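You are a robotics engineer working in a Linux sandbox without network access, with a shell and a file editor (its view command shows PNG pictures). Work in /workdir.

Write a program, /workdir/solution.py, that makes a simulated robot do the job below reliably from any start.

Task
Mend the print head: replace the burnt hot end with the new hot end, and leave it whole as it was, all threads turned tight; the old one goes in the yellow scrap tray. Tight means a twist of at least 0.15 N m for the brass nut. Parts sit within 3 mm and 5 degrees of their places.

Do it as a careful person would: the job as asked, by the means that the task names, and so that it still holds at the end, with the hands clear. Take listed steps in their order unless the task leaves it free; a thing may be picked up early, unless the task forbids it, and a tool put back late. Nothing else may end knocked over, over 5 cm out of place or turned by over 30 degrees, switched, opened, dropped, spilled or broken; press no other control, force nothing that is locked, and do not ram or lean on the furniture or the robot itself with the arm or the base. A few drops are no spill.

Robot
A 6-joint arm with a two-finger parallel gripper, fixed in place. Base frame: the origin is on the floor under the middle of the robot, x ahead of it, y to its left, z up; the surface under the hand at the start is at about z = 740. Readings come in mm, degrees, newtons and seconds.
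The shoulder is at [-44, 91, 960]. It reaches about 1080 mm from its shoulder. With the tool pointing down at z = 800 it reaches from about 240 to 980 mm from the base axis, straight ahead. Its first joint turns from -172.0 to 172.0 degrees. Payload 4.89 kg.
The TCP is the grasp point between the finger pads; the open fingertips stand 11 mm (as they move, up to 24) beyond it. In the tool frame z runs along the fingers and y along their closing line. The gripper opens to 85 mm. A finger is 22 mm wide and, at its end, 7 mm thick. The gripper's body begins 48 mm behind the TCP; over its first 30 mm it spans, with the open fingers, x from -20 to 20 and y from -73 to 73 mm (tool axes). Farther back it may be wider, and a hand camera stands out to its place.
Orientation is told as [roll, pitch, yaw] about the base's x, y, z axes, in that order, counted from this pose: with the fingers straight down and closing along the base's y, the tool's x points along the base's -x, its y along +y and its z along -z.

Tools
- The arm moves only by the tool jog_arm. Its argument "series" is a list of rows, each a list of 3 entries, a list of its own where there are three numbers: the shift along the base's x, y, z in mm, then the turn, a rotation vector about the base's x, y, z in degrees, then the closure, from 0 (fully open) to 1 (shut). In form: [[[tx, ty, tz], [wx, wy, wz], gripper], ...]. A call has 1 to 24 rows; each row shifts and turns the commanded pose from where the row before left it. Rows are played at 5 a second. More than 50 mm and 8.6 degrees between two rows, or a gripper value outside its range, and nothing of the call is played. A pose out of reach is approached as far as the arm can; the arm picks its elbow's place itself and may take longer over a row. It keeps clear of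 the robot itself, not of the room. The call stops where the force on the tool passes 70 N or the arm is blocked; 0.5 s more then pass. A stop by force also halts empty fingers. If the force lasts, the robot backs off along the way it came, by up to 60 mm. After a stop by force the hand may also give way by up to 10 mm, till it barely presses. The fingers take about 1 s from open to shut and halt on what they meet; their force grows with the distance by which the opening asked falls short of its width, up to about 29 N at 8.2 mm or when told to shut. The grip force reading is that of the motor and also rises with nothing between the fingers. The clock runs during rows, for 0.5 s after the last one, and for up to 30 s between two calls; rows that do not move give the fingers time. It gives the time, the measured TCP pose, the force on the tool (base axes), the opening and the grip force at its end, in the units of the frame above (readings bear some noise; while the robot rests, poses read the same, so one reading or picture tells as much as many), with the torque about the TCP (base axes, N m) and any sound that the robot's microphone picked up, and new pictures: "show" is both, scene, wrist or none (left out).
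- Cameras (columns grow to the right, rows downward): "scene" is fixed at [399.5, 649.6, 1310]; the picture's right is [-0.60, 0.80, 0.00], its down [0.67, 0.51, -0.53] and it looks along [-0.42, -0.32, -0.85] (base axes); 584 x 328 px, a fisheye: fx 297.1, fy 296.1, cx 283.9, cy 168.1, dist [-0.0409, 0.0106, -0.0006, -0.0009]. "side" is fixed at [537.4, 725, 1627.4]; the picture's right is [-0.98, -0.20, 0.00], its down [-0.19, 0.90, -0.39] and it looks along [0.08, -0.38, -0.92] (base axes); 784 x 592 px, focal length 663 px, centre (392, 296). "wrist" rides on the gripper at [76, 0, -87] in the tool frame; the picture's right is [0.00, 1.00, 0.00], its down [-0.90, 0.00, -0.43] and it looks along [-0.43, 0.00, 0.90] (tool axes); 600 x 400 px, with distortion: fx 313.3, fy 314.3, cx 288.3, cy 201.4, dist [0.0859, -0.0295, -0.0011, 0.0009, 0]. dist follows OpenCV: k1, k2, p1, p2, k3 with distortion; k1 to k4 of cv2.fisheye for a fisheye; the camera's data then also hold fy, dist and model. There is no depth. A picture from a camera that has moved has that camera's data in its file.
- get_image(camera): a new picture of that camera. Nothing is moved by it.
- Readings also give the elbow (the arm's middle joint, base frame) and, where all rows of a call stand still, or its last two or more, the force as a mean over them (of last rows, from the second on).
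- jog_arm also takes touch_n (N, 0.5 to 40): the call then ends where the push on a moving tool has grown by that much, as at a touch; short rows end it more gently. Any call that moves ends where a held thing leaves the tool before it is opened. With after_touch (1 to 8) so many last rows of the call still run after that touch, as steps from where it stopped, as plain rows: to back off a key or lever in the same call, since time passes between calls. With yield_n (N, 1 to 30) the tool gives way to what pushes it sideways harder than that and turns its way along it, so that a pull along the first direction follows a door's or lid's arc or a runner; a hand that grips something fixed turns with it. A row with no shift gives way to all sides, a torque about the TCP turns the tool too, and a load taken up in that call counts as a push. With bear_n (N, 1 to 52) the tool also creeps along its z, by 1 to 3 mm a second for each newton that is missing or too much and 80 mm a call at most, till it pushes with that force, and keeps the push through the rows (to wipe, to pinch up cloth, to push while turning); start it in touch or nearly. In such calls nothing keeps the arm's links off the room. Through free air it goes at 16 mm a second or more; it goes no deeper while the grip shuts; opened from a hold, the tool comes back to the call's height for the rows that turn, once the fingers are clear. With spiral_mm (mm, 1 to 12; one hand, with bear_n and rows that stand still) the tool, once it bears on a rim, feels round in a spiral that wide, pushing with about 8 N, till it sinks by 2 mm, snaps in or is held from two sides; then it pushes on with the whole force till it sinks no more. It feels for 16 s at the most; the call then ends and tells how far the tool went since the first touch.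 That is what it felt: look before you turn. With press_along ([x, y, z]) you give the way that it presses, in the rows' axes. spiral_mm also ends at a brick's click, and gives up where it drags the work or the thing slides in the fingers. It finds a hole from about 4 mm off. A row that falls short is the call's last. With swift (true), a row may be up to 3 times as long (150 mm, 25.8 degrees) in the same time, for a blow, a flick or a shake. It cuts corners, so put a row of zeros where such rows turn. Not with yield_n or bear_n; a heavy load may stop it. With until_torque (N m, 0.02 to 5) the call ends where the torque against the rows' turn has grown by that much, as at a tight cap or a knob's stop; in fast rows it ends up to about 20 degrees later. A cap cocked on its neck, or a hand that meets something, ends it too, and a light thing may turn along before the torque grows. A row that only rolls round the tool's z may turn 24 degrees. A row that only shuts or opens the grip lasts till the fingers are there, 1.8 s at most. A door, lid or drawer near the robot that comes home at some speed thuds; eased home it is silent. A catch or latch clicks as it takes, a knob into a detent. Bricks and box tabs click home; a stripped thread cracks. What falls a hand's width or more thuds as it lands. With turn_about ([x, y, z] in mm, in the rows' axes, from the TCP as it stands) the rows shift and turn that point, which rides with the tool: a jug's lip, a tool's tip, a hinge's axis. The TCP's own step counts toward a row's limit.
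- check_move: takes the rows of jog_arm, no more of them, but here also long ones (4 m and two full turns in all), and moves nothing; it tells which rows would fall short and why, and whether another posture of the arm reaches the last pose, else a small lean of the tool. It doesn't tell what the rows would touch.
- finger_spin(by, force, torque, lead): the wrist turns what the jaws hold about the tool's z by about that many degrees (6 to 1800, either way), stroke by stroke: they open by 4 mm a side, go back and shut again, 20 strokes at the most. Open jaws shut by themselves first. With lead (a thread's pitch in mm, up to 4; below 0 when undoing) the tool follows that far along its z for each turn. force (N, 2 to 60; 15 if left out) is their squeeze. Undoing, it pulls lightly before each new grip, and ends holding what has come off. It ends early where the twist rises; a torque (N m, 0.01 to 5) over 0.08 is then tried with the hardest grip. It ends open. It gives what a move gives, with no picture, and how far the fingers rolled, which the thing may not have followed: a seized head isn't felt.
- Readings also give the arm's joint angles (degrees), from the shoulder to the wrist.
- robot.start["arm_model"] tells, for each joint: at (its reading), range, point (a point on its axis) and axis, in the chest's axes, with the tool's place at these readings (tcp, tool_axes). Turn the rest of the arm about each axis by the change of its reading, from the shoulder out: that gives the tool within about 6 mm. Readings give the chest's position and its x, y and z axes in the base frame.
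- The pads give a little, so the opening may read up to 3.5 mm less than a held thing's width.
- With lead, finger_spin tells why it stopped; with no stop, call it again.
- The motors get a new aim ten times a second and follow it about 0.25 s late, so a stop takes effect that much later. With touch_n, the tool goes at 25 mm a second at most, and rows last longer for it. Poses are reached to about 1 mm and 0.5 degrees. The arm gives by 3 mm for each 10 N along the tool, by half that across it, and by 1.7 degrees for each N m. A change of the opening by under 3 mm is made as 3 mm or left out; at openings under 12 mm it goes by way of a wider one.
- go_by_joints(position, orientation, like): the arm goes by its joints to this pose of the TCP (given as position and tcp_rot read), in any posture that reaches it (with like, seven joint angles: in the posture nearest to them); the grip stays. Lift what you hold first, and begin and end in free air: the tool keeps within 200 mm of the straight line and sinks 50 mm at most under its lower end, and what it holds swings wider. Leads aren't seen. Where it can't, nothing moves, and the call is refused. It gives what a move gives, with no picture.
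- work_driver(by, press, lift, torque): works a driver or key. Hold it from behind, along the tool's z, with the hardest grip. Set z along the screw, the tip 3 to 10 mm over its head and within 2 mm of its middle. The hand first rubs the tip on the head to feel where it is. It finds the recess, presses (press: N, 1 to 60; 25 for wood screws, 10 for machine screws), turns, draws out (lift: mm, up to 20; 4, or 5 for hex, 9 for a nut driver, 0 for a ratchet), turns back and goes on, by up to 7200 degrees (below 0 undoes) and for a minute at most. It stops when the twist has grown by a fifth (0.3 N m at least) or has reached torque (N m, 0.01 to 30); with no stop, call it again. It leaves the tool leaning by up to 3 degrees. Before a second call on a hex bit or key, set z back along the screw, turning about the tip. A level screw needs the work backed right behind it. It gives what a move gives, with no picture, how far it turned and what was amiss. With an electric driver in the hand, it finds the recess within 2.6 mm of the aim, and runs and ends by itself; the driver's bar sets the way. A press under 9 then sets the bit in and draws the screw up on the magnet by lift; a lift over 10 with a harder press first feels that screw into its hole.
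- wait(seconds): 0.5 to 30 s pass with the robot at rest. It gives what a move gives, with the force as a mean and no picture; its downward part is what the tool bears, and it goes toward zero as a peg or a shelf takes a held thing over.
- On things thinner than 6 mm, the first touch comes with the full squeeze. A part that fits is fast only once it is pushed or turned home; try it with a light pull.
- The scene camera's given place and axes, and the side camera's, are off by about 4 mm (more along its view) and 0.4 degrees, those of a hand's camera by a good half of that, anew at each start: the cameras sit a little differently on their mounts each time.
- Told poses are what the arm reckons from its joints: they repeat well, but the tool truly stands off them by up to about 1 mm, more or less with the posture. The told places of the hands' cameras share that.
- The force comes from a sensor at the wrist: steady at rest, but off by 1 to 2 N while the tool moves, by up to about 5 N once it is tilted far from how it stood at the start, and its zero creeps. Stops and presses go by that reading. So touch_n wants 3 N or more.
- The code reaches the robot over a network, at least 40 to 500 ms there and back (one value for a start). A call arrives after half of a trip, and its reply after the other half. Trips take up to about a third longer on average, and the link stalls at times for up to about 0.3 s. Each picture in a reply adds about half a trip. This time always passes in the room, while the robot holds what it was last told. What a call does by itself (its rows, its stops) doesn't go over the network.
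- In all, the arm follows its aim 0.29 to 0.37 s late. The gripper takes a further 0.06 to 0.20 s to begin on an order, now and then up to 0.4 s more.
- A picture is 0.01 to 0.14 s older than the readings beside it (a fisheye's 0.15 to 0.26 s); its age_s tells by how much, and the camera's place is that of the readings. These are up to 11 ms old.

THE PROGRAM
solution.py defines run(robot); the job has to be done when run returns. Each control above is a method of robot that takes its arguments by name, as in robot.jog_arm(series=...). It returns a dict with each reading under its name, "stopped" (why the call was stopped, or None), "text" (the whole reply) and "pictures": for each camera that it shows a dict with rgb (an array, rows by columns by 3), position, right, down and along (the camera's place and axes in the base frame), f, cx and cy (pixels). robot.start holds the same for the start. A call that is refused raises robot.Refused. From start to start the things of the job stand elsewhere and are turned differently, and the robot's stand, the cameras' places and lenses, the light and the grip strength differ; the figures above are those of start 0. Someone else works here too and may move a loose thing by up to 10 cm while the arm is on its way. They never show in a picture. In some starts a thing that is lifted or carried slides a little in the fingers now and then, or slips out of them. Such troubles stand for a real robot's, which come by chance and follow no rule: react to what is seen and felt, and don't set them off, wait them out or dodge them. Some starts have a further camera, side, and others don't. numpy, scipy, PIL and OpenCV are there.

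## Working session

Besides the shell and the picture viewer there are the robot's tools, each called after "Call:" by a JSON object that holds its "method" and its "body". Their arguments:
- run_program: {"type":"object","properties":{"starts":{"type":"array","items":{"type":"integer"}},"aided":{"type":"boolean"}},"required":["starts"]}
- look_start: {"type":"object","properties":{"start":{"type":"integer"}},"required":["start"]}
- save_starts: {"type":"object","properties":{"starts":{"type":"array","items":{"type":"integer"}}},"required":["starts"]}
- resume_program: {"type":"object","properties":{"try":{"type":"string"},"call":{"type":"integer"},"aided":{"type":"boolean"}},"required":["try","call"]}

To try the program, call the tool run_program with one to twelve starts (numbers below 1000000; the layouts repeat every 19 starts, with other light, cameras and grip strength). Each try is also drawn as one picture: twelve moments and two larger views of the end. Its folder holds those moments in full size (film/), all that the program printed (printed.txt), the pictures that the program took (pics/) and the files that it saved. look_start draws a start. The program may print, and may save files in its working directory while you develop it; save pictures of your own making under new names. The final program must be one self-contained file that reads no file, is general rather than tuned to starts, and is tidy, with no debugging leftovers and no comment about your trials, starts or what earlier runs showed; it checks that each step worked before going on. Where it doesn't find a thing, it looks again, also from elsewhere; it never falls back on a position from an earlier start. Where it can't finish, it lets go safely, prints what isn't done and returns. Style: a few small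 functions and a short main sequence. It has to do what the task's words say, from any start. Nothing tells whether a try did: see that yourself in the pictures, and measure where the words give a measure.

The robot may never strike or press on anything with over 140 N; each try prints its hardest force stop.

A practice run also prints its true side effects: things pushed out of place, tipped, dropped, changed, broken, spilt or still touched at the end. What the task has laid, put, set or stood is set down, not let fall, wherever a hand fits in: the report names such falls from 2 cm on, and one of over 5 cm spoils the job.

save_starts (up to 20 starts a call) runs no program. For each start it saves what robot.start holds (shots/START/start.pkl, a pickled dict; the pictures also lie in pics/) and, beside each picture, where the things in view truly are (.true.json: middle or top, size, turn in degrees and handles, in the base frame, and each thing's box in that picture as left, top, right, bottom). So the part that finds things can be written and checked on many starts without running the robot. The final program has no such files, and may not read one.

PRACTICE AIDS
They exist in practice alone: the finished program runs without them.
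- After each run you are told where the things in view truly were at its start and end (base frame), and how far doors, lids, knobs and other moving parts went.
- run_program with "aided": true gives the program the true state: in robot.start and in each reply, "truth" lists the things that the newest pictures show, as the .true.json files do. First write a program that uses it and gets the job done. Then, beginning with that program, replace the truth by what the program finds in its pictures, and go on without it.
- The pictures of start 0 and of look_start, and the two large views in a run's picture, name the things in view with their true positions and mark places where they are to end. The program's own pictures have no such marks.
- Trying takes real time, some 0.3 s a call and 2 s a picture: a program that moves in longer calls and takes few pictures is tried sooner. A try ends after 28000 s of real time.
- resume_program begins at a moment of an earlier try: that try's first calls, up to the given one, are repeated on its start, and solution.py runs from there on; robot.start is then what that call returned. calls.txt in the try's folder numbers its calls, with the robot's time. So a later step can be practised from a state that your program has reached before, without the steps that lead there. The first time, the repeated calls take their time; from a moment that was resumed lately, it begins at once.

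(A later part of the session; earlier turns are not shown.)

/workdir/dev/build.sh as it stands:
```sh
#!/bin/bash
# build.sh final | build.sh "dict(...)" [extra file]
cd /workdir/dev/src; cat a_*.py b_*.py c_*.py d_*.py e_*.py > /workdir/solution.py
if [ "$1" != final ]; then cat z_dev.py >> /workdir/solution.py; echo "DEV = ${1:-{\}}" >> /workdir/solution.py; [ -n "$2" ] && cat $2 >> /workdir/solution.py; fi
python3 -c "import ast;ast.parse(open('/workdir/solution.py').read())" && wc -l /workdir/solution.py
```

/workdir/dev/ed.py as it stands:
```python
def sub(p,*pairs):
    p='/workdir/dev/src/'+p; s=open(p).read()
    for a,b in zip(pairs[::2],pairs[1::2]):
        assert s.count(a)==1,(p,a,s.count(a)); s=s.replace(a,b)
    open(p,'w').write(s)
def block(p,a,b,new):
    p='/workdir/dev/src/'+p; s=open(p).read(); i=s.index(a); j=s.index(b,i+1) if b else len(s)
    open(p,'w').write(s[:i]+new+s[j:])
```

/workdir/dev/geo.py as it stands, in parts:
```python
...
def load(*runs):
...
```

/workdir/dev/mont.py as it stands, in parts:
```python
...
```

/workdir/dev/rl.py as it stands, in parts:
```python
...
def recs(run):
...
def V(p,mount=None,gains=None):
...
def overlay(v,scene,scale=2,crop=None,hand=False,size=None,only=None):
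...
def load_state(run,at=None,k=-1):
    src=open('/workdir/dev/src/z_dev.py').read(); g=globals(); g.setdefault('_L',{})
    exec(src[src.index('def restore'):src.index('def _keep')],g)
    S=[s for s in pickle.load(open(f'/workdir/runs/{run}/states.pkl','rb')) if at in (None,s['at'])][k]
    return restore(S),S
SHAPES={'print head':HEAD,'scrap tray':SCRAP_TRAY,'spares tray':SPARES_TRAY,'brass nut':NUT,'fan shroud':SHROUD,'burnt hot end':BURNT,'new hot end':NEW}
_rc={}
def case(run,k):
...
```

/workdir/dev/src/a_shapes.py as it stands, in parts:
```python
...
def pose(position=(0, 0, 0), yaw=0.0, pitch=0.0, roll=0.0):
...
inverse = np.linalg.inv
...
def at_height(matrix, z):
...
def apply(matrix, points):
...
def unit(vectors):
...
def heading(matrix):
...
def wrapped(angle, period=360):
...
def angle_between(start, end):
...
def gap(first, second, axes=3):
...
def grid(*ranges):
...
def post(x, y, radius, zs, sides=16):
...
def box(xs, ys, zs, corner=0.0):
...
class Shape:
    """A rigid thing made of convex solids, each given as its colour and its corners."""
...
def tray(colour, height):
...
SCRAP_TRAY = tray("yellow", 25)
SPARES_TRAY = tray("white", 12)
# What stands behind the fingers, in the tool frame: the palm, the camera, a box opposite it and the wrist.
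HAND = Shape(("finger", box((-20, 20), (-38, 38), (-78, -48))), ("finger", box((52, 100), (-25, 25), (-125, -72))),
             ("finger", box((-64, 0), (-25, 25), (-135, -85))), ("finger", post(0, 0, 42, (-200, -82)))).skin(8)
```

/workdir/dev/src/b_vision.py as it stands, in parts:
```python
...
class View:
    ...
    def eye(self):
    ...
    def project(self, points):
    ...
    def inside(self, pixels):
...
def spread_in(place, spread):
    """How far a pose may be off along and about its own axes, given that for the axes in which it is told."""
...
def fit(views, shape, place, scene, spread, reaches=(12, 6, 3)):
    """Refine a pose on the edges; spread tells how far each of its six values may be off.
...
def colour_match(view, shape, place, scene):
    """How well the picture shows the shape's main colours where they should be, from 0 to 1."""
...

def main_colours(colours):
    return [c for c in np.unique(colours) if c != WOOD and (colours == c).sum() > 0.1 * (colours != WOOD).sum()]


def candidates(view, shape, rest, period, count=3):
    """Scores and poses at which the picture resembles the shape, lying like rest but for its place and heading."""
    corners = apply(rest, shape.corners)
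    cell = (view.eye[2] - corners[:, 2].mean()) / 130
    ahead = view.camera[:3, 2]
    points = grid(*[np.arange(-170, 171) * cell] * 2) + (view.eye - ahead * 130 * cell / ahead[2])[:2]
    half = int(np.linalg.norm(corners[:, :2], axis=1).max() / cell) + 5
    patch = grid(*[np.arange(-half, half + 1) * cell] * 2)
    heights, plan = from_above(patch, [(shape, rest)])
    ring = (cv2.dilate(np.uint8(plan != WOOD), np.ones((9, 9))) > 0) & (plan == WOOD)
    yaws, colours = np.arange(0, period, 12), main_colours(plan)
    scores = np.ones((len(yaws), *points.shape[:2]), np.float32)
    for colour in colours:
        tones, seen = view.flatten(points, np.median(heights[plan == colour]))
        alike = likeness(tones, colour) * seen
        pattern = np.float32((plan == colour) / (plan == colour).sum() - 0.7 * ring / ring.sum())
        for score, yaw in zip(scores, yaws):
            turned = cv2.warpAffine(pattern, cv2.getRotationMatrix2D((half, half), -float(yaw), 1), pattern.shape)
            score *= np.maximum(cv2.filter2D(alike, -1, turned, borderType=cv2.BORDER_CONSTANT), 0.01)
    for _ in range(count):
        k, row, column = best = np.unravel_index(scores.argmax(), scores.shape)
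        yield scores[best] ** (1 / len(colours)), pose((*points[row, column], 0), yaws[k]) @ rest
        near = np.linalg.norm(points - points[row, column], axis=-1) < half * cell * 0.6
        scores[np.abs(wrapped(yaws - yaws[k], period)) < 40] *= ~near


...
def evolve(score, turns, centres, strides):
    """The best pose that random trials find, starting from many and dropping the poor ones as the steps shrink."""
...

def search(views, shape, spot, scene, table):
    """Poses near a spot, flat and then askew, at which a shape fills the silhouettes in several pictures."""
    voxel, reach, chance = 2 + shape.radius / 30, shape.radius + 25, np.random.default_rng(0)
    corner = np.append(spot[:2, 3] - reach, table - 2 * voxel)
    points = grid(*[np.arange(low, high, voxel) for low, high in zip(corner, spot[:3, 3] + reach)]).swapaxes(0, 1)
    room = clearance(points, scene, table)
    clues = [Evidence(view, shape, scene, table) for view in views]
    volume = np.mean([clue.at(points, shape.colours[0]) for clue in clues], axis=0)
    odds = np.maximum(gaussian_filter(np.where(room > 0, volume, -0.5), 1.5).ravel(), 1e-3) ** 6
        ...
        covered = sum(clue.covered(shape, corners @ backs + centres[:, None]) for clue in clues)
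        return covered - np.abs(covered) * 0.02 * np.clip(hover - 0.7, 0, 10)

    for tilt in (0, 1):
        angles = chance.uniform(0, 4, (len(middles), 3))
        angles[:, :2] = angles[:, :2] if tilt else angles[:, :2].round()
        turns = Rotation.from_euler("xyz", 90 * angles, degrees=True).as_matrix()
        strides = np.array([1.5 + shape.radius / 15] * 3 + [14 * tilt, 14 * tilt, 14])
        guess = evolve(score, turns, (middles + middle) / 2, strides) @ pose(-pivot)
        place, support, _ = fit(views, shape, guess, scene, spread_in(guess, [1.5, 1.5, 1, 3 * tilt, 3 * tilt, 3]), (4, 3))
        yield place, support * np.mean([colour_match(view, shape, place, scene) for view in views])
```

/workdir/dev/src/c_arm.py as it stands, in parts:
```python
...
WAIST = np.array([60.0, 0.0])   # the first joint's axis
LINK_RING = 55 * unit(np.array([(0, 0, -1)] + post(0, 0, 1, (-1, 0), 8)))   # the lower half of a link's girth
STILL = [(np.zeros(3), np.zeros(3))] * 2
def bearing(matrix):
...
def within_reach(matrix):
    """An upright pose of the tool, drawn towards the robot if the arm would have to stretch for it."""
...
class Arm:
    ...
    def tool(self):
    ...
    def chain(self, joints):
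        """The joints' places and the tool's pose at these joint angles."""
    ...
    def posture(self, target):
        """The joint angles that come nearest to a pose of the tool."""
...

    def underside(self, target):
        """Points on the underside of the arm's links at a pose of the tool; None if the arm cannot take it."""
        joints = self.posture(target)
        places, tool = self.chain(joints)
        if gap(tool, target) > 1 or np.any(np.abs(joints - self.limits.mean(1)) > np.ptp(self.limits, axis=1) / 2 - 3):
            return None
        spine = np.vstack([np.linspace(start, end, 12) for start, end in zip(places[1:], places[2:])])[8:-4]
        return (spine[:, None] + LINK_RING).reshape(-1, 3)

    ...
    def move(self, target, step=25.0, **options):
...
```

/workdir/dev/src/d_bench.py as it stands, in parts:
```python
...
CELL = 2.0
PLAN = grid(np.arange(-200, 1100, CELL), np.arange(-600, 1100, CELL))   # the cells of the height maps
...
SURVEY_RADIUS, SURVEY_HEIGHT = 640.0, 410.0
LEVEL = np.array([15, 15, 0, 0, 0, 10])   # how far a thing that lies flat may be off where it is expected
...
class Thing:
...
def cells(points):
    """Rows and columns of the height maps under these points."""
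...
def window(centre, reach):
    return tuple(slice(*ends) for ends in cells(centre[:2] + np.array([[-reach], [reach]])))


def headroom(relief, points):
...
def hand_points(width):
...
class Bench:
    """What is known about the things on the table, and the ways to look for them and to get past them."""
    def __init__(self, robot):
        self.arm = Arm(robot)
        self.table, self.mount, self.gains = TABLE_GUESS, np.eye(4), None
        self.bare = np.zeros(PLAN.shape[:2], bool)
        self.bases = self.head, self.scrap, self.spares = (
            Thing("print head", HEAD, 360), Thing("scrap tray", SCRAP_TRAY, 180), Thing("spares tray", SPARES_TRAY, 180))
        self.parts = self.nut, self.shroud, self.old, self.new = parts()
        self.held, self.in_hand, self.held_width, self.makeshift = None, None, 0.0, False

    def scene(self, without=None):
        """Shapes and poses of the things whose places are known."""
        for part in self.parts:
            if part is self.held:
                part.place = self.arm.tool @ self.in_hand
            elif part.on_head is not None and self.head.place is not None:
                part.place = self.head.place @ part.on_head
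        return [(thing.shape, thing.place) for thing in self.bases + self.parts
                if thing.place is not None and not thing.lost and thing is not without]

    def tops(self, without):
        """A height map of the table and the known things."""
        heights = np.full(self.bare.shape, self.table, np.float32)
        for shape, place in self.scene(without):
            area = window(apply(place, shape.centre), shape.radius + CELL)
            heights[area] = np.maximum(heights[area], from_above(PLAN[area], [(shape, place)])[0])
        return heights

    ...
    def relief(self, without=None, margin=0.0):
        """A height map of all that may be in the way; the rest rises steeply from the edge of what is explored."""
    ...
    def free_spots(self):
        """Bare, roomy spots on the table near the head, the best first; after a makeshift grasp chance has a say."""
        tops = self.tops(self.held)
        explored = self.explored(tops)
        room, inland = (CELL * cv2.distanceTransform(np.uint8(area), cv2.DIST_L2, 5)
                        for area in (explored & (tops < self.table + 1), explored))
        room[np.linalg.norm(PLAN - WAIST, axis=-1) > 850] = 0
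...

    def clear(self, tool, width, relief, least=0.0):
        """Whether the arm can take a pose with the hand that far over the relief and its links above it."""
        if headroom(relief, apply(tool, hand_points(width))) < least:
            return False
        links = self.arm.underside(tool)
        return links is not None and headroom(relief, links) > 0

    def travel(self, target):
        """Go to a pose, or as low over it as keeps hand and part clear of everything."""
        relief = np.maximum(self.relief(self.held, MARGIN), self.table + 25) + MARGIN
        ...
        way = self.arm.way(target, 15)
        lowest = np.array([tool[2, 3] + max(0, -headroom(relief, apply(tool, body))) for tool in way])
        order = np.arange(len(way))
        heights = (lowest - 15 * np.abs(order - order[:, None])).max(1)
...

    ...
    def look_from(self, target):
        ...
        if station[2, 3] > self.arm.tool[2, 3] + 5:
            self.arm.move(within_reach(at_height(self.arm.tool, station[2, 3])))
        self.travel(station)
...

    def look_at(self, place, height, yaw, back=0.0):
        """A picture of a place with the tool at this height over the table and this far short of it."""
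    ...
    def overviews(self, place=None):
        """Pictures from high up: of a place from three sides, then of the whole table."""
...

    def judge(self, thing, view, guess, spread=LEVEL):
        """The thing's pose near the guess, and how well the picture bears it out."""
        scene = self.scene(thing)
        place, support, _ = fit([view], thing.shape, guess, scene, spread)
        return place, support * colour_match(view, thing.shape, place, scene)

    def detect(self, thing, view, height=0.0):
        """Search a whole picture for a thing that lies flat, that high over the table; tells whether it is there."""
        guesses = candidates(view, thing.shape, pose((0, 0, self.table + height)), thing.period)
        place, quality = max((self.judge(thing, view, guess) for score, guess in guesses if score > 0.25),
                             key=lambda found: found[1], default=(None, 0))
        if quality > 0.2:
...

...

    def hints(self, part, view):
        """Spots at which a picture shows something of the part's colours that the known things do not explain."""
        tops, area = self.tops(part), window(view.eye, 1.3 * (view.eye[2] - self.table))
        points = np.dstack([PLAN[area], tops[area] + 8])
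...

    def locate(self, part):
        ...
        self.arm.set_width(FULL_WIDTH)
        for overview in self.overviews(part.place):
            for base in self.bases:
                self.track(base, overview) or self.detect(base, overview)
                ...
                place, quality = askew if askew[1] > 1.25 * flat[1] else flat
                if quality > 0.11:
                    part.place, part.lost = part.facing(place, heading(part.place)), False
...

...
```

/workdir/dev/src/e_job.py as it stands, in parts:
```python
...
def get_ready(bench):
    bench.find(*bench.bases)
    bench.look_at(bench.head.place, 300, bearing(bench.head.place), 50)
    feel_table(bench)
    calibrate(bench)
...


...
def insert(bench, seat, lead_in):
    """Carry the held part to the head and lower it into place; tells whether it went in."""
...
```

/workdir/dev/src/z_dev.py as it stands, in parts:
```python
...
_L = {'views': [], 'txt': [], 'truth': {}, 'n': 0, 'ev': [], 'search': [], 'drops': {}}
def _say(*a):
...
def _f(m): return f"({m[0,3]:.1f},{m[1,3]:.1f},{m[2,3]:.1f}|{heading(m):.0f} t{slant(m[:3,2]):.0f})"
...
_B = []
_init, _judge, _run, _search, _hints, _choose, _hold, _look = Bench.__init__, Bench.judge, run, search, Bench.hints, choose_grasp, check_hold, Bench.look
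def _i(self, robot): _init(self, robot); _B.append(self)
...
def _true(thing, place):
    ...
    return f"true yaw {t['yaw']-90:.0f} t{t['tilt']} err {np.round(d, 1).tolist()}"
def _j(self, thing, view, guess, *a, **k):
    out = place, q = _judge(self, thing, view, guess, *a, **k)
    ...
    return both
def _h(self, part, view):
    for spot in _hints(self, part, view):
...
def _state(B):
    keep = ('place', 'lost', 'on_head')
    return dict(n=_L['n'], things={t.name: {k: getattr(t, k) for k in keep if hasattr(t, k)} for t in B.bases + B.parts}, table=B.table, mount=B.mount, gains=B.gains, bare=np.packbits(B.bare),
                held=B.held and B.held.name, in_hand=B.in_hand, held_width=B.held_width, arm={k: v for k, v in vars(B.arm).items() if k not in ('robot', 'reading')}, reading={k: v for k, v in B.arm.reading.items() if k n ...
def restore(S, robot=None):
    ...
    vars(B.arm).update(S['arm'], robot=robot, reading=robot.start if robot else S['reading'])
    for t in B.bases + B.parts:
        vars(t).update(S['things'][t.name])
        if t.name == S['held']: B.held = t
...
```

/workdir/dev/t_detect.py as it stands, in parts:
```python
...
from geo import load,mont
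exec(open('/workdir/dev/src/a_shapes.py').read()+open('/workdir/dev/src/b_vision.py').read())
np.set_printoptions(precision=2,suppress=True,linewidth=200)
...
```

```bash
cd /workdir/dev; cat > /tmp/a.py <<'E'
import sys; sys.path.insert(0,'/workdir/dev')
from rl import *
ims=[]
for run,n in (('023_start10',281),('023_start2',303),('023_start11',None),('023_start12',None)):
    SS=pickle.load(open(f'/workdir/runs/{run}/states.pkl','rb'))
    k=[i for i,s in enumerate(SS) if s['at']=='set_down' and (s['n']==n or n is None)][0]
    B,S=load_state(run,None,k); lf=S['truth']['leaflet']; L=pose((*lf['centre'][:2],740),lf['yaw'])
    rel=B.relief(B.held,0); m=cv2.applyColorMap(np.uint8(np.clip((rel-740)/275*255,0,255)),cv2.COLORMAP_VIRIDIS)
    P=lambda p:np.array(cells(np.array(p))[::-1]).T
    cv2.polylines(m,[P(apply(L,[(210,96,0),(210,-96,0),(-210,-96,0),(-210,96,0)])).astype(np.int32)],True,(0,0,255),1)
    for s in B.free_spots(): cv2.circle(m,tuple(map(int,P(s[:3,3]))),3,(255,255,255),-1)
    ims.append(m[250:850,100:][::-1])
cv2.imwrite('/workdir/pics/m.png',cv2.resize(np.vstack([np.hstack(ims[:2]),np.hstack(ims[2:])]),None,fx=0.7,fy=0.7))
E
OMP_NUM_THREADS=1 python3 /tmp/a.py; ls /workdir/runs/023_start2/film
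```

```text
00_0s.png
01_34s.png
02_55s.png
03_140s.png
04_306s.png
05_388s.png
06_455s.png
07_574s.png
08_728s.png
09_897s.png
10_1054s.png
11_1313s.png
```

View /workdir/pics/m.png

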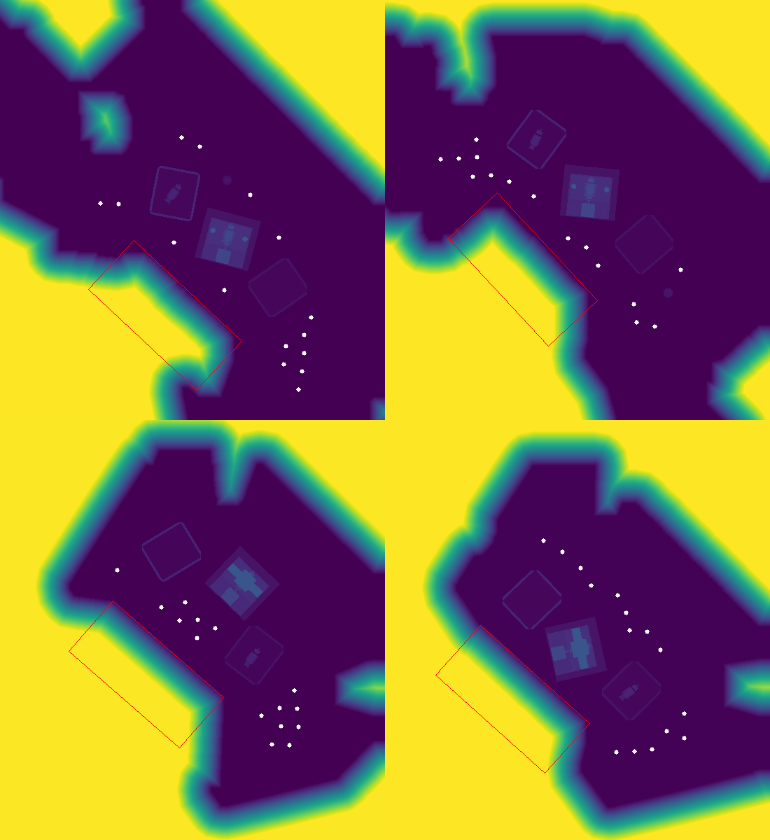

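```bash
cd /workdir/dev; cat > /tmp/a.py <<'E'
import sys; sys.path.insert(0,'/workdir/dev')
from rl import *
ims=[]
for run in ('023_start10','023_start2','023_start11','023_start12','019_start32','019_start35'):
    L=recs(run); ims.append(cv2.resize(cv2.imread(L[0]['file']),None,fx=0.55,fy=0.55))
for run in ('023_start12','019_start35','019_start32'):
    f=glob.glob(f'/workdir/runs/{run}/film/00_*')[0]; ims.append(cv2.resize(cv2.imread(f),(330,220)))
cv2.imwrite('/workdir/pics/m.png',np.vstack([np.hstack(ims[i:i+3]) for i in (0,3,6)]))
import json
for s in range(19):
    T=json.load(open(glob.glob(f'/workdir/shots/{s}/pics/*scene*.true.json')[0])); T=T['things'] if isinstance(T,dict) and 'things' in T else T
    d={t['name']:t for t in T if 'centre' in t}; lf=d.get('leaflet')
    if not lf: print(s,None,end='; '); continue
    L=pose((*lf['centre'][:2],0),lf['yaw']); print(s,lf['size'],int(np.linalg.norm(L[:2,3])),int(bearing(L)),int(wrapped(lf['yaw']-90-bearing(L))),[np.round(apply(inverse(L),d[n]['centre'])[:2]).astype(int).tolist() for n in ('spare print head','new hot end') if n in d])
E
OMP_NUM_THREADS=1 python3 /tmp/a.py
```

```text
0 [420.0, 193.0, 265.0] 437 28 17 [[-15, -222], [-220, -265]]
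1 [420.0, 193.0, 265.0] 454 48 0 [[-36, -259], [-208, -273]]
2 None; 3 [420.0, 193.0, 265.0] 502 38 6 [[-43, -237], [-218, -296]]
4 [420.0, 193.0, 265.0] 502 37 3 [[-27, -292], [-197, -328]]
5 [420.0, 193.0, 265.0] 463 42 3 [[1, -374], [-203, -261]]
6 [420.0, 193.0, 265.0] 457 31 13 [[42, -366], [-172, -309]]
7 [420.0, 193.0, 265.0] 399 55 -14 [[23, -257], [-163, -313]]
8 [420.0, 193.0, 265.0] 533 29 15 [[-1, -214], [-195, -296]]
9 None; 10 [420.0, 193.0, 265.0] 510 25 21 [[16, -281], [-182, -270]]
11 [420.0, 193.0, 265.0] 558 46 2 [[-38, -376], [-197, -238]]
12 [420.0, 193.0, 265.0] 472 44 3 [[-38, -225], [-234, -238]]
13 None; 14 [420.0, 193.0, 265.0] 471 37 8 [[-3, -233], [-225, -262]]
15 [420.0, 193.0, 265.0] 574 50 -10 [[-13, -254], [-216, -302]]
16 [420.0, 193.0, 265.0] 463 49 -6 [[-15, -228], [-187, -282]]
17 [420.0, 193.0, 265.0] 533 33 17 [[-16, -217], [-210, -251]]
18 [420.0, 193.0, 265.0] 433 38 4 [[33, -364], [-157, -246]]
```

View /workdir/pics/m.png

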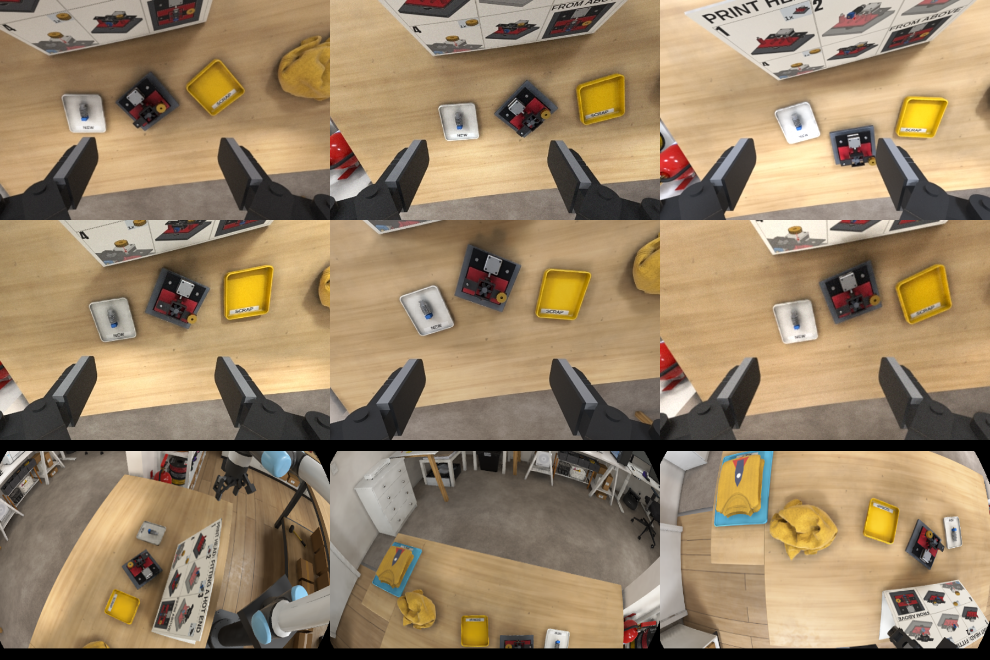

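```bash
cd /workdir/dev; cat > /tmp/a.py <<'E'
import sys; sys.path.insert(0,'/workdir/dev')
from rl import *
def board(front,lean,h=265,z0=0,t=3): return Shape(("white", box((front-t,front),(-210,210),[z0])+box((front-lean-t,front-lean),(-210,210),[h])))
ims=[]
for run,i in (('023_start11',0),('023_start2',0),('023_start10',0)):
    L=recs(run); p=L[i]; v=V(p,mount=L[10]['mount']); lf=[t for t in p['truth'] if t['name']=='leaflet'][0]
    P=pose((*lf['centre'][:2],740),lf['yaw']-90); best=[]
    for lean in range(90,200,10):
        pl,s,_=fit([v],board(96,lean),P,[],[15,5,0,0,0,2],(12,6,3)); best.append((round(s,2),lean,np.round((inverse(P)@pl)[:2,3]).tolist()))
    print(run,sorted(best)[::-1][:3]); sh=board(96,max(best)[1]); pl,s,_=fit([v],sh,P,[],[15,5,0,0,0,2]); print(colour_match(v,sh,pl,[]))
    ims.append(overlay(v,[(sh,pl)],1)[:200])
cv2.imwrite('/workdir/pics/m.png',np.vstack(ims))
E
OMP_NUM_THREADS=1 python3 /tmp/a.py
```

```text
023_start11 [(np.float64(0.81), 150, [1.0, 0.0]), (np.float64(0.65), 160, [1.0, -3.0]), (np.float64(0.57), 170, [1.0, -4.0])]
0.41548258
023_start2 [(np.float64(0.85), 150, [1.0, 1.0]), (np.float64(0.78), 140, [0.0, 1.0]), (np.float64(0.75), 160, [0.0, -3.0])]
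0.0
023_start10 [(np.float64(0.88), 140, [0.0, 3.0]), (np.float64(0.82), 130, [0.0, 3.0]), (np.float64(0.8), 160, [0.0, -2.0])]
0.0
```

View /workdir/pics/m.png

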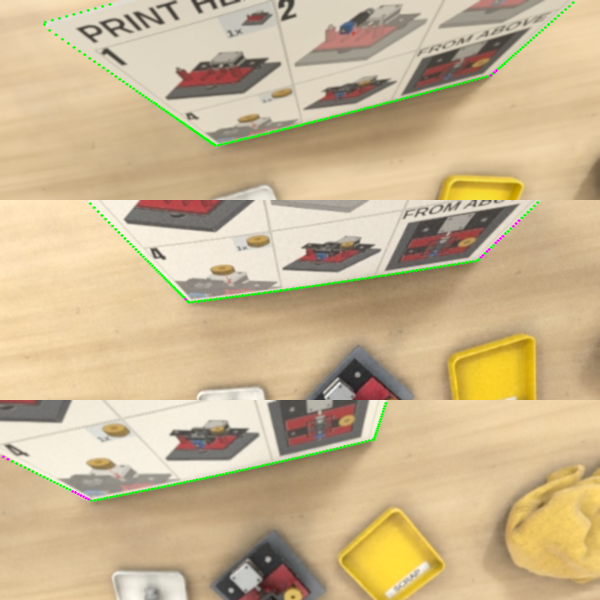

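```bash
cd /workdir/dev; cat > /tmp/a.py <<'E'
import sys; sys.path.insert(0,'/workdir/dev')
from rl import *
LEAF=Shape(("white", box((-3,0),(-210,210),[0])+box((-153,-150),(-210,210),[265])))
FOOT=Shape(("white", box((-40,0),(-210,210),(0,1))))
for run in sorted(glob.glob('/workdir/runs/019_*')+glob.glob('/workdir/runs/02[01]_*')):
    run=run.split('/')[-1]; L=recs(run); p=L[0]; v=V(p,mount=L[10]['mount']); lf=[t for t in p['truth'] if t['name']=='leaflet']
    if not lf: print(run,'none'); continue
    P=pose((*lf[0]['centre'][:2],740),lf[0]['yaw']-90)@pose((96.5,0,0)); out=[]
    vis=v.inside(v.project(apply(P,[(-40,-210,0),(-40,210,0)])))
    for sc,g in candidates(v,FOOT,pose((0,0,740)),360,4):
        if abs(wrapped(heading(g)-bearing(g)))>90: continue
        pl,s,_=fit([v],LEAF,g,[],[30,40,0,0,0,8],(32,16,8,3,3)); out.append((round(float(s),2),round(float(sc),2),round(gap(g,P)),round(gap(pl,P)),round(angle_between(pl,P))))
    print(run[4:],vis.astype(int),sorted(out)[::-1][:2])
E
OMP_NUM_THREADS=1 python3 /tmp/a.py
```

```text
start32 [0 0] [(0.15, 0.18, 250, 262, 84), (0.09, 0.18, 218, 238, 19)]
start33 [1 0] [(0.21, 0.21, 238, 255, 75), (0.09, 0.19, 401, 393, 73)]
start34 [1 1] [(0.36, 0.49, 134, 122, 0), (0.27, 0.41, 117, 119, 0)]
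start35 [1 0] [(0.9, 0.41, 23, 2, 1), (0.47, 0.33, 166, 130, 1)]
start36 [1 1] [(0.2, 0.28, 149, 156, 18), (0.04, 0.22, 186, 179, 100)]
start37 [1 0] [(0.58, 0.24, 113, 99, 1), (0.04, 0.23, 762, 762, 115)]
start5 [1 0] [(0.88, 0.32, 50, 1, 0), (0.15, 0.24, 192, 224, 13)]
start8 [1 1] [(0.33, 0.38, 105, 69, 1), (0.29, 0.44, 74, 56, 4)]
start0 [1 0] [(0.29, 0.2, 273, 258, 89), (0.13, 0.2, 266, 262, 87)]
start1 [1 0] [(0.66, 0.29, 31, 46, 0), (0.47, 0.37, 113, 117, 0)]
start2 [1 1] [(0.32, 0.39, 86, 83, 6), (0.22, 0.37, 90, 76, 1)]
start3 [1 1] [(0.26, 0.37, 56, 51, 14), (0.25, 0.42, 127, 128, 11)]
start4 [1 1] [(0.35, 0.47, 82, 60, 0), (0.22, 0.39, 88, 91, 4)]
start7 [0 0] [(0.19, 0.3, 899, 868, 41), (0.12, 0.3, 758, 766, 40)]
start10 [1 1] [(0.24, 0.32, 93, 79, 9), (0.19, 0.29, 220, 217, 4)]
start11 [1 1] [(0.43, 0.3, 42, 41, 0), (0.16, 0.32, 210, 236, 14)]
start12 [1 0] [(0.28, 0.32, 67, 32, 7), (0.14, 0.27, 207, 221, 25)]
start14 [1 0] [(0.28, 0.32, 77, 38, 6), (0.18, 0.25, 274, 251, 14)]
start2 [1 1] [(0.32, 0.39, 83, 83, 6), (0.24, 0.36, 94, 84, 5)]
start3 [1 1] [(0.27, 0.4, 63, 56, 11), (0.25, 0.43, 132, 128, 11)]
start7 [0 0] [(0.19, 0.3, 907, 869, 41), (0.12, 0.3, 762, 775, 40)]
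start9 [1 0] [(0.84, 0.41, 55, 3, 0), (0.58, 0.29, 85, 88, 0)]
```

```bash
cd /workdir/dev; cat > /tmp/e.py <<'E'
exec(open('ed.py').read())
sub('a_shapes.py','''SPARES_TRAY = tray("white", 12)
''','''SPARES_TRAY = tray("white", 12)
LEAFLET = Shape(("white", box((-3, 0), (-210, 210), [0]) + box((-153, -150), (-210, 210), [265])))
''')
sub('b_vision.py','''def candidates(view''','''def correlate(image, pattern, yaw):
    """How well a square pattern, turned by yaw, fits the image at each pixel."""
    turn = cv2.getRotationMatrix2D((len(pattern) // 2,) * 2, -float(yaw), 1)
    return cv2.filter2D(np.float32(image), -1, cv2.warpAffine(np.float32(pattern), turn, pattern.shape),
                        borderType=cv2.BORDER_CONSTANT)


def candidates(view''',
'''        pattern = np.float32((plan == colour) / (plan == colour).sum() - 0.7 * ring / ring.sum())
        for score, yaw in zip(scores, yaws):
            turned = cv2.warpAffine(pattern, cv2.getRotationMatrix2D((half, half), -float(yaw), 1), pattern.shape)
            score *= np.maximum(cv2.filter2D(alike, -1, turned, borderType=cv2.BORDER_CONSTANT), 0.01)
''','''        pattern = (plan == colour) / (plan == colour).sum() - 0.7 * ring / ring.sum()
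        scores *= np.maximum([correlate(alike, pattern, yaw) for yaw in yaws], 0.01)
''')
sub('c_arm.py','''LINK_RING = 55 * unit(np.array([(0, 0, -1)] + post(0, 0, 1, (-1, 0), 8)))   # the lower half of a link's girth''',
'''LINK_RING = unit(np.array([(0, 0, -1)] + post(0, 0, 1, (-1, 0), 8))) * (75, 75, 58)   # the lower half of a link's girth''')
block('c_arm.py','    def underside','    def way','''    def reaches(self, target):
        joints = self.posture(target)
        spare = np.minimum(joints - self.limits[:, 0], self.limits[:, 1] - joints)
        return gap(self.chain(joints)[1], target) < 1 and spare.min() > 3

    def underside(self, target, skip=8):
        """Points on the underside of the arm's links at a pose of the tool, from that far along them on."""
        places = self.chain(self.posture(target))[0]
        spine = np.vstack([np.linspace(start, end, 12) for start, end in zip(places[1:], places[2:])])[skip:-4]
        return (spine[:, None] + LINK_RING).reshape(-1, 3)

''')
sub('d_bench.py','''        self.parts = self.nut,''','''        self.leaflet = Thing("leaflet", LEAFLET, 360)
        self.parts = self.nut,''',
'''for thing in self.bases + self.parts
''','''for thing in (*self.bases, *self.parts, self.leaflet)
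''',
'''        if headroom(relief, apply(tool, hand_points(width))) < least:
            return False
        links = self.arm.underside(tool)
        return links is not None and headroom(relief, links) > 0
''','''        return (headroom(relief, apply(tool, hand_points(width))) >= least
                and self.arm.reaches(tool) and headroom(relief, self.arm.underside(tool)) > 0)
''',
'''keeps hand and part clear''','''keeps wrist, hand and part clear''',
'''        lowest = np.array([tool[2, 3] + max(0, -headroom(relief, apply(tool, body))) for tool in way])
''','''        lowest = np.array([tool[2, 3] - min(0, headroom(relief, apply(tool, body)),
                                            headroom(relief, self.arm.underside(tool, skip=20))) for tool in way])
''',
'''            self.arm.move(within_reach(at_height(self.arm.tool, station[2, 3])))''','''            self.travel(within_reach(at_height(self.arm.tool, station[2, 3])))''',
'''    def hints(self''','''    def find_leaflet(self):
        """Find the board that leans between the head and the robot, if there is one, by its foot on the table."""
        outwards = bearing(self.head.place)
        view = self.look_at(self.head.place, SURVEY_HEIGHT, outwards, 200)
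        x, y = grid(*[np.arange(-130, 131) * CELL] * 2).transpose(2, 0, 1)
        pattern = (abs(x) < 25) * (abs(y) < 255) * np.where((x < 0) & (abs(y) < 220), -1, 1)
        yaws = outwards + np.arange(-45, 46, 3)
        scores = np.array([correlate(self.bare, pattern, yaw) for yaw in yaws])
        k, row, column = np.unravel_index(scores.argmax(), scores.shape)
        guess = pose((*PLAN[row, column], self.table), yaws[k])
        place, support, _ = fit([view], LEAFLET, guess, self.scene(), 2 * LEVEL, (24, 12, 6, 3))
        self.leaflet.place = place if support > 0.4 else None

    def hints(self''')
sub('e_job.py','''    bench.look_at(bench.head.place, 300, bearing(bench.head.place), 50)
''','''    bench.find_leaflet()
    bench.look_at(bench.head.place, 300, bearing(bench.head.place), 50)
''')
s=open('src/z_dev.py').read()
s=s.replace("things={t.name: {k: getattr(t, k) for k in keep if hasattr(t, k)} for t in B.bases + B.parts}","things={t.name: {k: getattr(t, k) for k in keep if hasattr(t, k)} for t in B.bases + B.parts + (B.leaflet,)}, makeshift=B.makeshift")
s=s.replace("""    for t in B.bases + B.parts:
        vars(t).update(S['things'][t.name])""","""    B.makeshift = S.get('makeshift', False)
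    for t in B.bases + B.parts + (B.leaflet,):
        vars(t).update(S['things'].get(t.name, {}))""")
s=s.replace("def _h(self","""_fl = Bench.find_leaflet
def _l(self):
    _fl(self); t = _L['truth'].get('leaflet'); p = self.leaflet.place
    if p is None: _L['ev'].append('NO LEAFLET')
    elif t:
        P = pose((*t['centre'][:2], self.table), t['yaw'] - 90) @ pose((96.5, 0, 0))
        if gap(P, p) > 8 or angle_between(P, p) > 2: _L['ev'].append(f'leaflet err {gap(P, p):.0f} {angle_between(P, p):.0f}')
Bench.find_leaflet = _l
def _h(self""")
open('src/z_dev.py','w').write(s)
E
python3 /tmp/e.py; sed -i "s/'burnt hot end':BURNT,/'burnt hot end':BURNT,'leaflet':LEAFLET,/" rl.py
cat > /tmp/a.py <<'E'
import sys; sys.path.insert(0,'/workdir/dev')
from rl import *
for run in sorted(glob.glob('/workdir/runs/019_*')+glob.glob('/workdir/runs/02[01]_*')):
    run=run.split('/')[-1]; L=recs(run); p=L[0]; v=V(p,mount=np.eye(4)); lf=[t for t in p['truth'] if t['name']=='leaflet']
    P=pose((*lf[0]['centre'][:2],740),lf[0]['yaw']-90)@pose((96.5,0,0))
    vis=v.inside(v.project(apply(P,[(-40,-210,0),(-40,210,0)])))
    B,S=load_state(run,None,0); B.look_at=lambda *a:v; t0=time.time(); B.find_leaflet(); pl=B.leaflet.place
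    print(run[9:],vis.astype(int),None if pl is None else (round(gap(pl,P)),round(angle_between(pl,P))),end='; ')
print(time.time()-t0)
E
OMP_NUM_THREADS=1 python3 /tmp/a.py; cat t_view.py | head -20
```

```text
32 [0 0] (7, 0); 33 [1 0] (4, 0); 34 [1 1] (1, 0); 35 [1 0] (1, 1); 36 [1 1] (2, 0); 37 [1 0] (4, 1); 5 [1 0] (3, 0); 8 [1 1] (3, 0); 0 [1 0] (5, 0); 1 [1 0] (7, 0); 2 [1 1] (2, 1); 3 [1 1] (5, 0); 4 [1 1] (5, 1); 7 [0 0] None; 10 [1 1] (2, 1); 11 [1 1] (2, 0); 12 [1 0] (4, 1); 14 [1 0] (1, 0); 2 [1 1] (2, 1); 3 [1 1] (5, 0); 7 [0 0] None; 9 [1 0] (7, 0); 1.416846513748169
import sys; sys.path.insert(0,'/workdir/dev')
from rl import *
cv2.setNumThreads(1)
ims=[]
for a in sys.argv[1:]:
    run,k=a.split(':'); s=case(run.replace('_','_start'),int(k)); t=s['truth']
    out=list(search(s['V'],s['shape'],s['spot'],s['S'],s['table'])); pl=out[1][0] if out[1][1]>1.25*out[0][1] else out[0][0]; c=apply(pl,s['shape'].centre)
    print(a,[(apply(p,s['shape'].centre),round(slant(p[:3,2])),round(q,2)) for p,q in out],t and (t['centre'],t['tilt']))
    for v in s['V']:
        m,M=crop(v,rgb8(v),c,s['shape'].radius*1.3+15,260); draw(v,m,M,s['shape'],pl,s['S']); ims.append(m)
mont(ims,4,'/workdir/pics/m.png')
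```

```bash
cd /workdir/dev; cat > /tmp/e.py <<'E'
exec(open('ed.py').read())
sub('d_bench.py','def scene(self, without=None):','def scene(self, *without):','and thing is not without]','and thing not in without]',
'def tops(self, without):','def tops(self, *without):','in self.scene(without):','in self.scene(*without):',
'tops = self.tops(self.held)\n','tops = self.tops(self.held, self.leaflet)\n','tops, area = self.tops(part), window','tops, area = self.tops(part, self.leaflet), window',
'return tuple(slice(*ends) for ends in','return tuple(slice(first, last + 1) for first, last in')
E
python3 /tmp/e.py; OMP_NUM_THREADS=1 python3 t_view.py 023_11:1; ./lg 023_start11 100 108 "look_at\|PIC" | grep -v "head\|spares"; ./lg 023_start11 90 91 | cut -c1-100
```

```text
023_11:1 [(array([484.32, 743.41, 755.72]), 180, np.float64(0.09)), (array([483.98, 742.37, 755.66]), 16, np.float64(0.11))] ([487.0, 748.0, 755.0], 180)
  J scrap tray (487.7,723.1,739.9|32 t0) q 0.46 moved 1.9 true yaw 32 t0 err [-2.3,-0.9,0.4]
      hint (486,750,764.9|-0 t0) [487,748,755]
  J scrap tray (490.1,725.3,739.9|32 t0) q 0.23 moved 3.2 true yaw 32 t0 err [0.1,1.3,0.4]
  J scrap tray (490,724.3,739.9|32 t0) q 0.41 moved 2.6 true yaw 32 t0 err [0,0.3,0.4]
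  J scrap tray (488.2,724.6,739.9|32 t0) q 0.44 moved 1.8 true yaw 32 t0 err [-1.8,0.6,0.4]
  J scrap tray (490.1,725.8,739.9|32 t0) q 0.30 moved 2.1 true yaw 32 t0 err [0.1,1.8,0.4]
   ## search 1 burnt hot end (485.2,746.9,755.7|76 t180) q [0.09,0.11] true yaw -104 t180 err [-2.7,-4.6,0.7] 5s
      hint (598,510,772.9|-0 t0) [487,748,755]
90 look_at.travel t398 [474,701.1,828] [-0.2,0.9,59.4] F [-0.4,-0.7,-0.3] w 21.6  
   ## MOVED spare print head [692,631,780] 136.0 -> [684,623,780] 136.0
91 look_at.look PIC
  J scrap tray (488.8,724.7,739.9|32 t0) q 0.46 moved 0.9 true yaw 32 t0 err [-1.2,0.7,0.4]
```

View /workdir/pics/m.png

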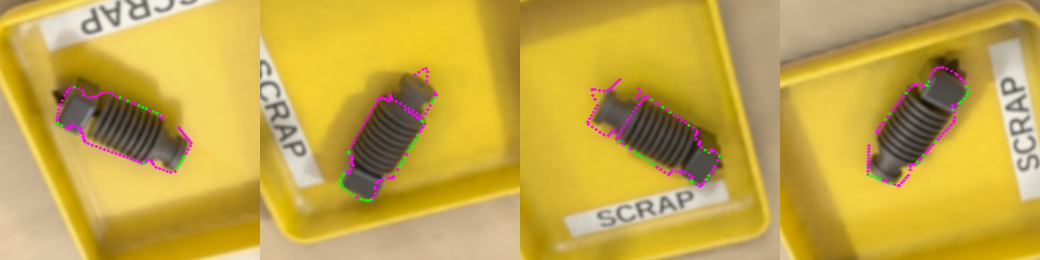

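```bash
cd /workdir/dev; cat > /tmp/e.py <<'E'
exec(open('ed.py').read())
sub('b_vision.py','''        guess = evolve(score, turns, (middles + middle) / 2, strides) @ pose(-pivot)
        place, support, _ = fit(views, shape, guess, scene, spread_in(guess, [1.5, 1.5, 1, 3 * tilt, 3 * tilt, 3]), (4, 3))
        yield place, support * np.mean([colour_match(view, shape, place, scene) for view in views])
''','''        guess = evolve(score, turns, (middles + middle) / 2, strides) @ pose(-pivot)
        spread = spread_in(guess, [2, 2, 1, 3 * tilt, 3 * tilt, 3])
        yield max((judge(views, shape, guess @ pose(yaw=end), scene, spread, (8, 4, 3)) for end in (0, 180)),
                  key=lambda found: found[1])
''','''def main_colours''','''def judge(views, shape, guess, scene, spread, reaches=(12, 6, 3)):
    """The shape's pose near the guess, and how well the pictures bear it out."""
    place, support, _ = fit(views, shape, guess, scene, spread, reaches)
    return place, support * np.mean([colour_match(view, shape, place, scene) for view in views])


def main_colours''')
block('d_bench.py','    def judge','    def detect','')
sub('d_bench.py','''        place, quality = max((self.judge(thing, view, guess) for score, guess in guesses if score > 0.25),
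''','''        scene = self.scene(thing)
        place, quality = max((judge([view], thing.shape, guess, scene, LEVEL) for score, guess in guesses if score > 0.25),
''','''        self.scene()
        place, quality = self.judge(thing, view, thing.place, spread)
''','''        scene = self.scene(thing)
        place, quality = judge([view], thing.shape, thing.place, scene, spread)
''')
sub('z_dev.py','Bench.__init__, Bench.judge, run','Bench.__init__, judge, run')
block('z_dev.py','def _j(self','def search(','''def judge(views, shape, guess, *a, **k):
    out = place, q = _judge(views, shape, guess, *a, **k)
    if len(views) == 1:
        thing = [t for t in _B[0].bases + _B[0].parts if t.shape is shape][0]
        _say('      judge', thing.name, _f(place), f"q {q:.2f} moved {gap(place, guess):.1f}", _true(thing, place))
    return out
''')
E
python3 /tmp/e.py
cat > t_all.py <<'E'
import sys; sys.path.insert(0,'/workdir/dev')
from rl import *
from multiprocessing import Pool
cv2.setNumThreads(1)
jobs=[]
for d in sorted(glob.glob('/workdir/runs/02[0-9]_*/search.pkl')):
    for k,s in enumerate(pickle.load(open(d,'rb'))):
        if s['part'].split()[0] in sys.argv[1] and s['truth'] and np.linalg.norm(s['spot'][:2,3]-s['truth']['centre'][:2])<40: jobs.append((d.split('/')[-2],k))
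jobs=[j for j in jobs if not (j[0]=='021_start11' and j[1]>4)][::int(sys.argv[2])]
def one(j):
    s=case(*j); t=s['truth']; res=[]
    for flat,askew in (s['found'] if False else sorted(s['found'],key=lambda f:-f[1])[:1]*2,search(s['V'],s['shape'],s['spot'],s['S'],s['table'])):
        pl,q=askew if askew[1]>1.25*flat[1] else flat
        res.append(f"{q*100:.0f}/{np.linalg.norm(apply(pl,s['shape'].centre)-t['centre']):.0f}")
    _rc.clear()
    return f"{j[0].replace('_start','_')}:{j[1]}{s['part'][:3]} {res[0]}>{res[1]}"
from rl import _rc
print('; '.join(Pool(2).map(one,jobs,1)))
E
time OMP_NUM_THREADS=1 python3 t_all.py "burnt" 1
```

```text
020_0:2bur 33/2>35/2; 020_0:3bur 19/2>17/1; 020_1:2bur 41/2>41/2; 020_1:3bur 19/2>19/2; 020_2:3bur 31/2>31/2; 020_3:0bur 14/7>25/2; 020_4:1bur 30/2>30/2; 021_11:3bur 34/2>35/2; 021_11:4bur 35/2>34/2; 021_2:4bur 30/3>26/2; 021_3:2bur 36/2>37/2; 021_7:1bur 18/2>17/2; 021_9:4bur 12/1>11/2; 023_11:1bur 11/6>16/2; 023_11:3bur 12/7>16/2; 023_11:5bur 11/4>16/2; 023_11:7bur 10/6>16/1; 023_11:9bur 11/7>16/1; 023_11:15bur 11/7>16/1; 023_12:2bur 30/2>30/2; 023_2:3bur 30/1>30/1
real	1m2.817s
user	1m56.885s
sys	0m2.975s
```

```bash
cd /workdir/dev; cat > /tmp/e.py <<'E'
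exec(open('ed.py').read())
sub('d_bench.py','''        for overview in self.overviews(part.place):
''','''        for looks, overview in enumerate(self.overviews(part.place)):
''','if quality > 0.11:','if quality > max(0.12 - 0.02 * looks, 0.08):')
E
python3 /tmp/e.py; ./build.sh "dict(drop=0.6, most=1, parts='brass fan burnt new', seed=2)"
```

```text
1440 /workdir/solution.py
```

Call:
{"method": "run_program", "body": {"starts": [11,2,10,7], "aided": true}}

```text
start 11: the program ran to its end; ended at 943 s after 254 calls; force stops 0; side effects: none; picture: runs/024_start11/film.png
truly, at the start (base frame, mm): spare print head middle [692.0, 631.0, 780.0], turned 136.0 degrees; new hot end middle [722.0, 422.0, 755.0], turned 142.0 degrees; fan shroud middle [700.0, 639.0, 795.0], turned 136.0 degrees; brass nut middle [669.0, 669.0, 819.0], turned 136.0 degrees; burnt hot end middle [703.0, 642.0, 787.0], turned 136.0 degrees; yellow scrap tray top [490.0, 724.0, 744.0], turned 122.0 degrees; leaflet middle [417.0, 372.0, 873.0], turned 139.0 degrees
truly, at the end (base frame, mm): spare print head middle [692.0, 631.0, 780.0], turned 136.0 degrees; new hot end middle [703.0, 641.0, 787.0], turned 135.0 degrees; fan shroud middle [700.0, 640.0, 795.0], turned 136.0 degrees; brass nut middle [669.0, 669.0, 819.0], turned -32.0 degrees; burnt hot end middle [494.0, 699.0, 755.0], turned -65.0 degrees; yellow scrap tray top [490.0, 724.0, 744.0], turned 122.0 degrees; yellow scrap tray middle [490.0, 724.0, 752.0], turned 122.0 degrees; spares tray middle [727.0, 428.0, 746.0], turned 142.0 degrees; leaflet middle [417.0, 372.0, 873.0], turned 139.0 degrees
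t 943 cpu 57 pics 61 drop@41 drop@99 drop@180

start 2: the program ran to its end; ended at 1265 s after 396 calls; force stops 0; side effects: none; picture: runs/024_start2/film.png
truly, at the start (base frame, mm): spare print head middle [584.0, 551.0, 780.0], turned 175.0 degrees; new hot end middle [734.0, 400.0, 755.0], turned 130.0 degrees; fan shroud middle [585.0, 563.0, 795.0], turned 175.0 degrees; brass nut middle [542.0, 567.0, 819.0], turned 175.0 degrees; burnt hot end middle [586.0, 567.0, 787.0], turned 175.0 degrees; yellow scrap tray top [432.0, 703.0, 744.0], turned 144.0 degrees; yellow t-shirt middle [231.0, 870.0, 771.0], its own corners (two of the hem, then the upper outer ends) [[188.0, 866.0, 742.0], [236.0, 900.0, 741.0], [269.0, 954.0, 741.0], [223.0, 810.0, 741.0]], the middle of its top edge [282.0, 898.0, 762.0], 20% lying open
truly, at the end (base frame, mm): spare print head middle [584.0, 551.0, 780.0], turned 175.0 degrees; new hot end middle [585.0, 567.0, 787.0], turned 175.0 degrees; fan shroud middle [585.0, 563.0, 795.0], turned 175.0 degrees; brass nut middle [542.0, 567.0, 819.0], turned -141.0 degrees; burnt hot end middle [433.0, 704.0, 755.0], turned 152.0 degrees; yellow scrap tray top [432.0, 703.0, 744.0], turned 144.0 degrees; yellow scrap tray middle [432.0, 703.0, 752.0], turned 144.0 degrees; leaflet middle [393.0, 329.0, 873.0], turned 133.0 degrees; spares tray middle [748.0, 387.0, 746.0], turned 140.0 degrees
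t 1265 cpu 121 pics 92 drop@46 drop@97 moved spares tray@104 drop@149 moved spares tray@196 drop@215 drop@258 drop@300

start 10: the program ran to its end; ended at 1227 s after 390 calls; force stops 0; side effects: none; picture: runs/024_start10/film.png
truly, at the start (base frame, mm): spare print head middle [651.0, 415.0, 780.0], turned 166.0 degrees; new hot end middle [788.0, 271.0, 755.0], turned 125.0 degrees; fan shroud middle [654.0, 426.0, 795.0], turned 166.0 degrees; brass nut middle [612.0, 437.0, 819.0], turned 166.0 degrees; burnt hot end middle [654.0, 430.0, 787.0], turned 166.0 degrees; yellow scrap tray top [498.0, 547.0, 744.0], turned 170.0 degrees; leaflet middle [471.0, 198.0, 873.0], turned 137.0 degrees
truly, at the end (base frame, mm): spare print head middle [651.0, 415.0, 780.0], turned 165.0 degrees; new hot end middle [655.0, 431.0, 787.0], turned 166.0 degrees; fan shroud middle [653.0, 427.0, 795.0], turned 166.0 degrees; brass nut middle [612.0, 437.0, 819.0], turned 29.0 degrees; burnt hot end middle [500.0, 546.0, 755.0], turned 144.0 degrees; yellow scrap tray top [501.0, 547.0, 744.0], turned 172.0 degrees; yellow scrap tray middle [501.0, 547.0, 752.0], turned 172.0 degrees; leaflet middle [358.0, 372.0, 873.0], turned 141.0 degrees; spares tray middle [794.0, 276.0, 746.0], turned 125.0 degrees
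t 1227 cpu 105 pics 87 drop@45 drop@84 drop@154 drop@198 moved leaflet@256 moved leaflet@355

start 7: the program ran to its end; ended at 1033 s after 316 calls; force stops 0; side effects: none; picture: runs/024_start7/film.png
truly, at the start (base frame, mm): spare print head middle [446.0, 483.0, 780.0], turned 114.0 degrees; new hot end middle [610.0, 379.0, 755.0], turned 114.0 degrees; fan shroud middle [457.0, 488.0, 795.0], turned 114.0 degrees; brass nut middle [439.0, 527.0, 819.0], turned 114.0 degrees; burnt hot end middle [460.0, 490.0, 787.0], turned 114.0 degrees; yellow scrap tray top [355.0, 654.0, 744.0], turned 137.0 degrees; leaflet middle [267.0, 297.0, 873.0], turned 131.0 degrees; spares tray middle [618.0, 383.0, 746.0], turned 114.0 degrees
truly, at the end (base frame, mm): spare print head middle [446.0, 483.0, 780.0], turned 114.0 degrees; new hot end middle [460.0, 490.0, 787.0], turned 115.0 degrees; fan shroud middle [457.0, 489.0, 795.0], turned 114.0 degrees; brass nut middle [439.0, 527.0, 819.0], turned 36.0 degrees; burnt hot end middle [358.0, 651.0, 755.0], turned 152.0 degrees; yellow scrap tray top [355.0, 654.0, 744.0], turned 137.0 degrees; yellow scrap tray middle [355.0, 654.0, 752.0], turned 137.0 degrees; leaflet middle [267.0, 297.0, 873.0], turned 131.0 degrees; spares tray middle [618.0, 383.0, 746.0], turned 114.0 degrees
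t 1033 cpu 83 pics 75 drop@55 slip@97 drop@122 drop@212 slip@264
```

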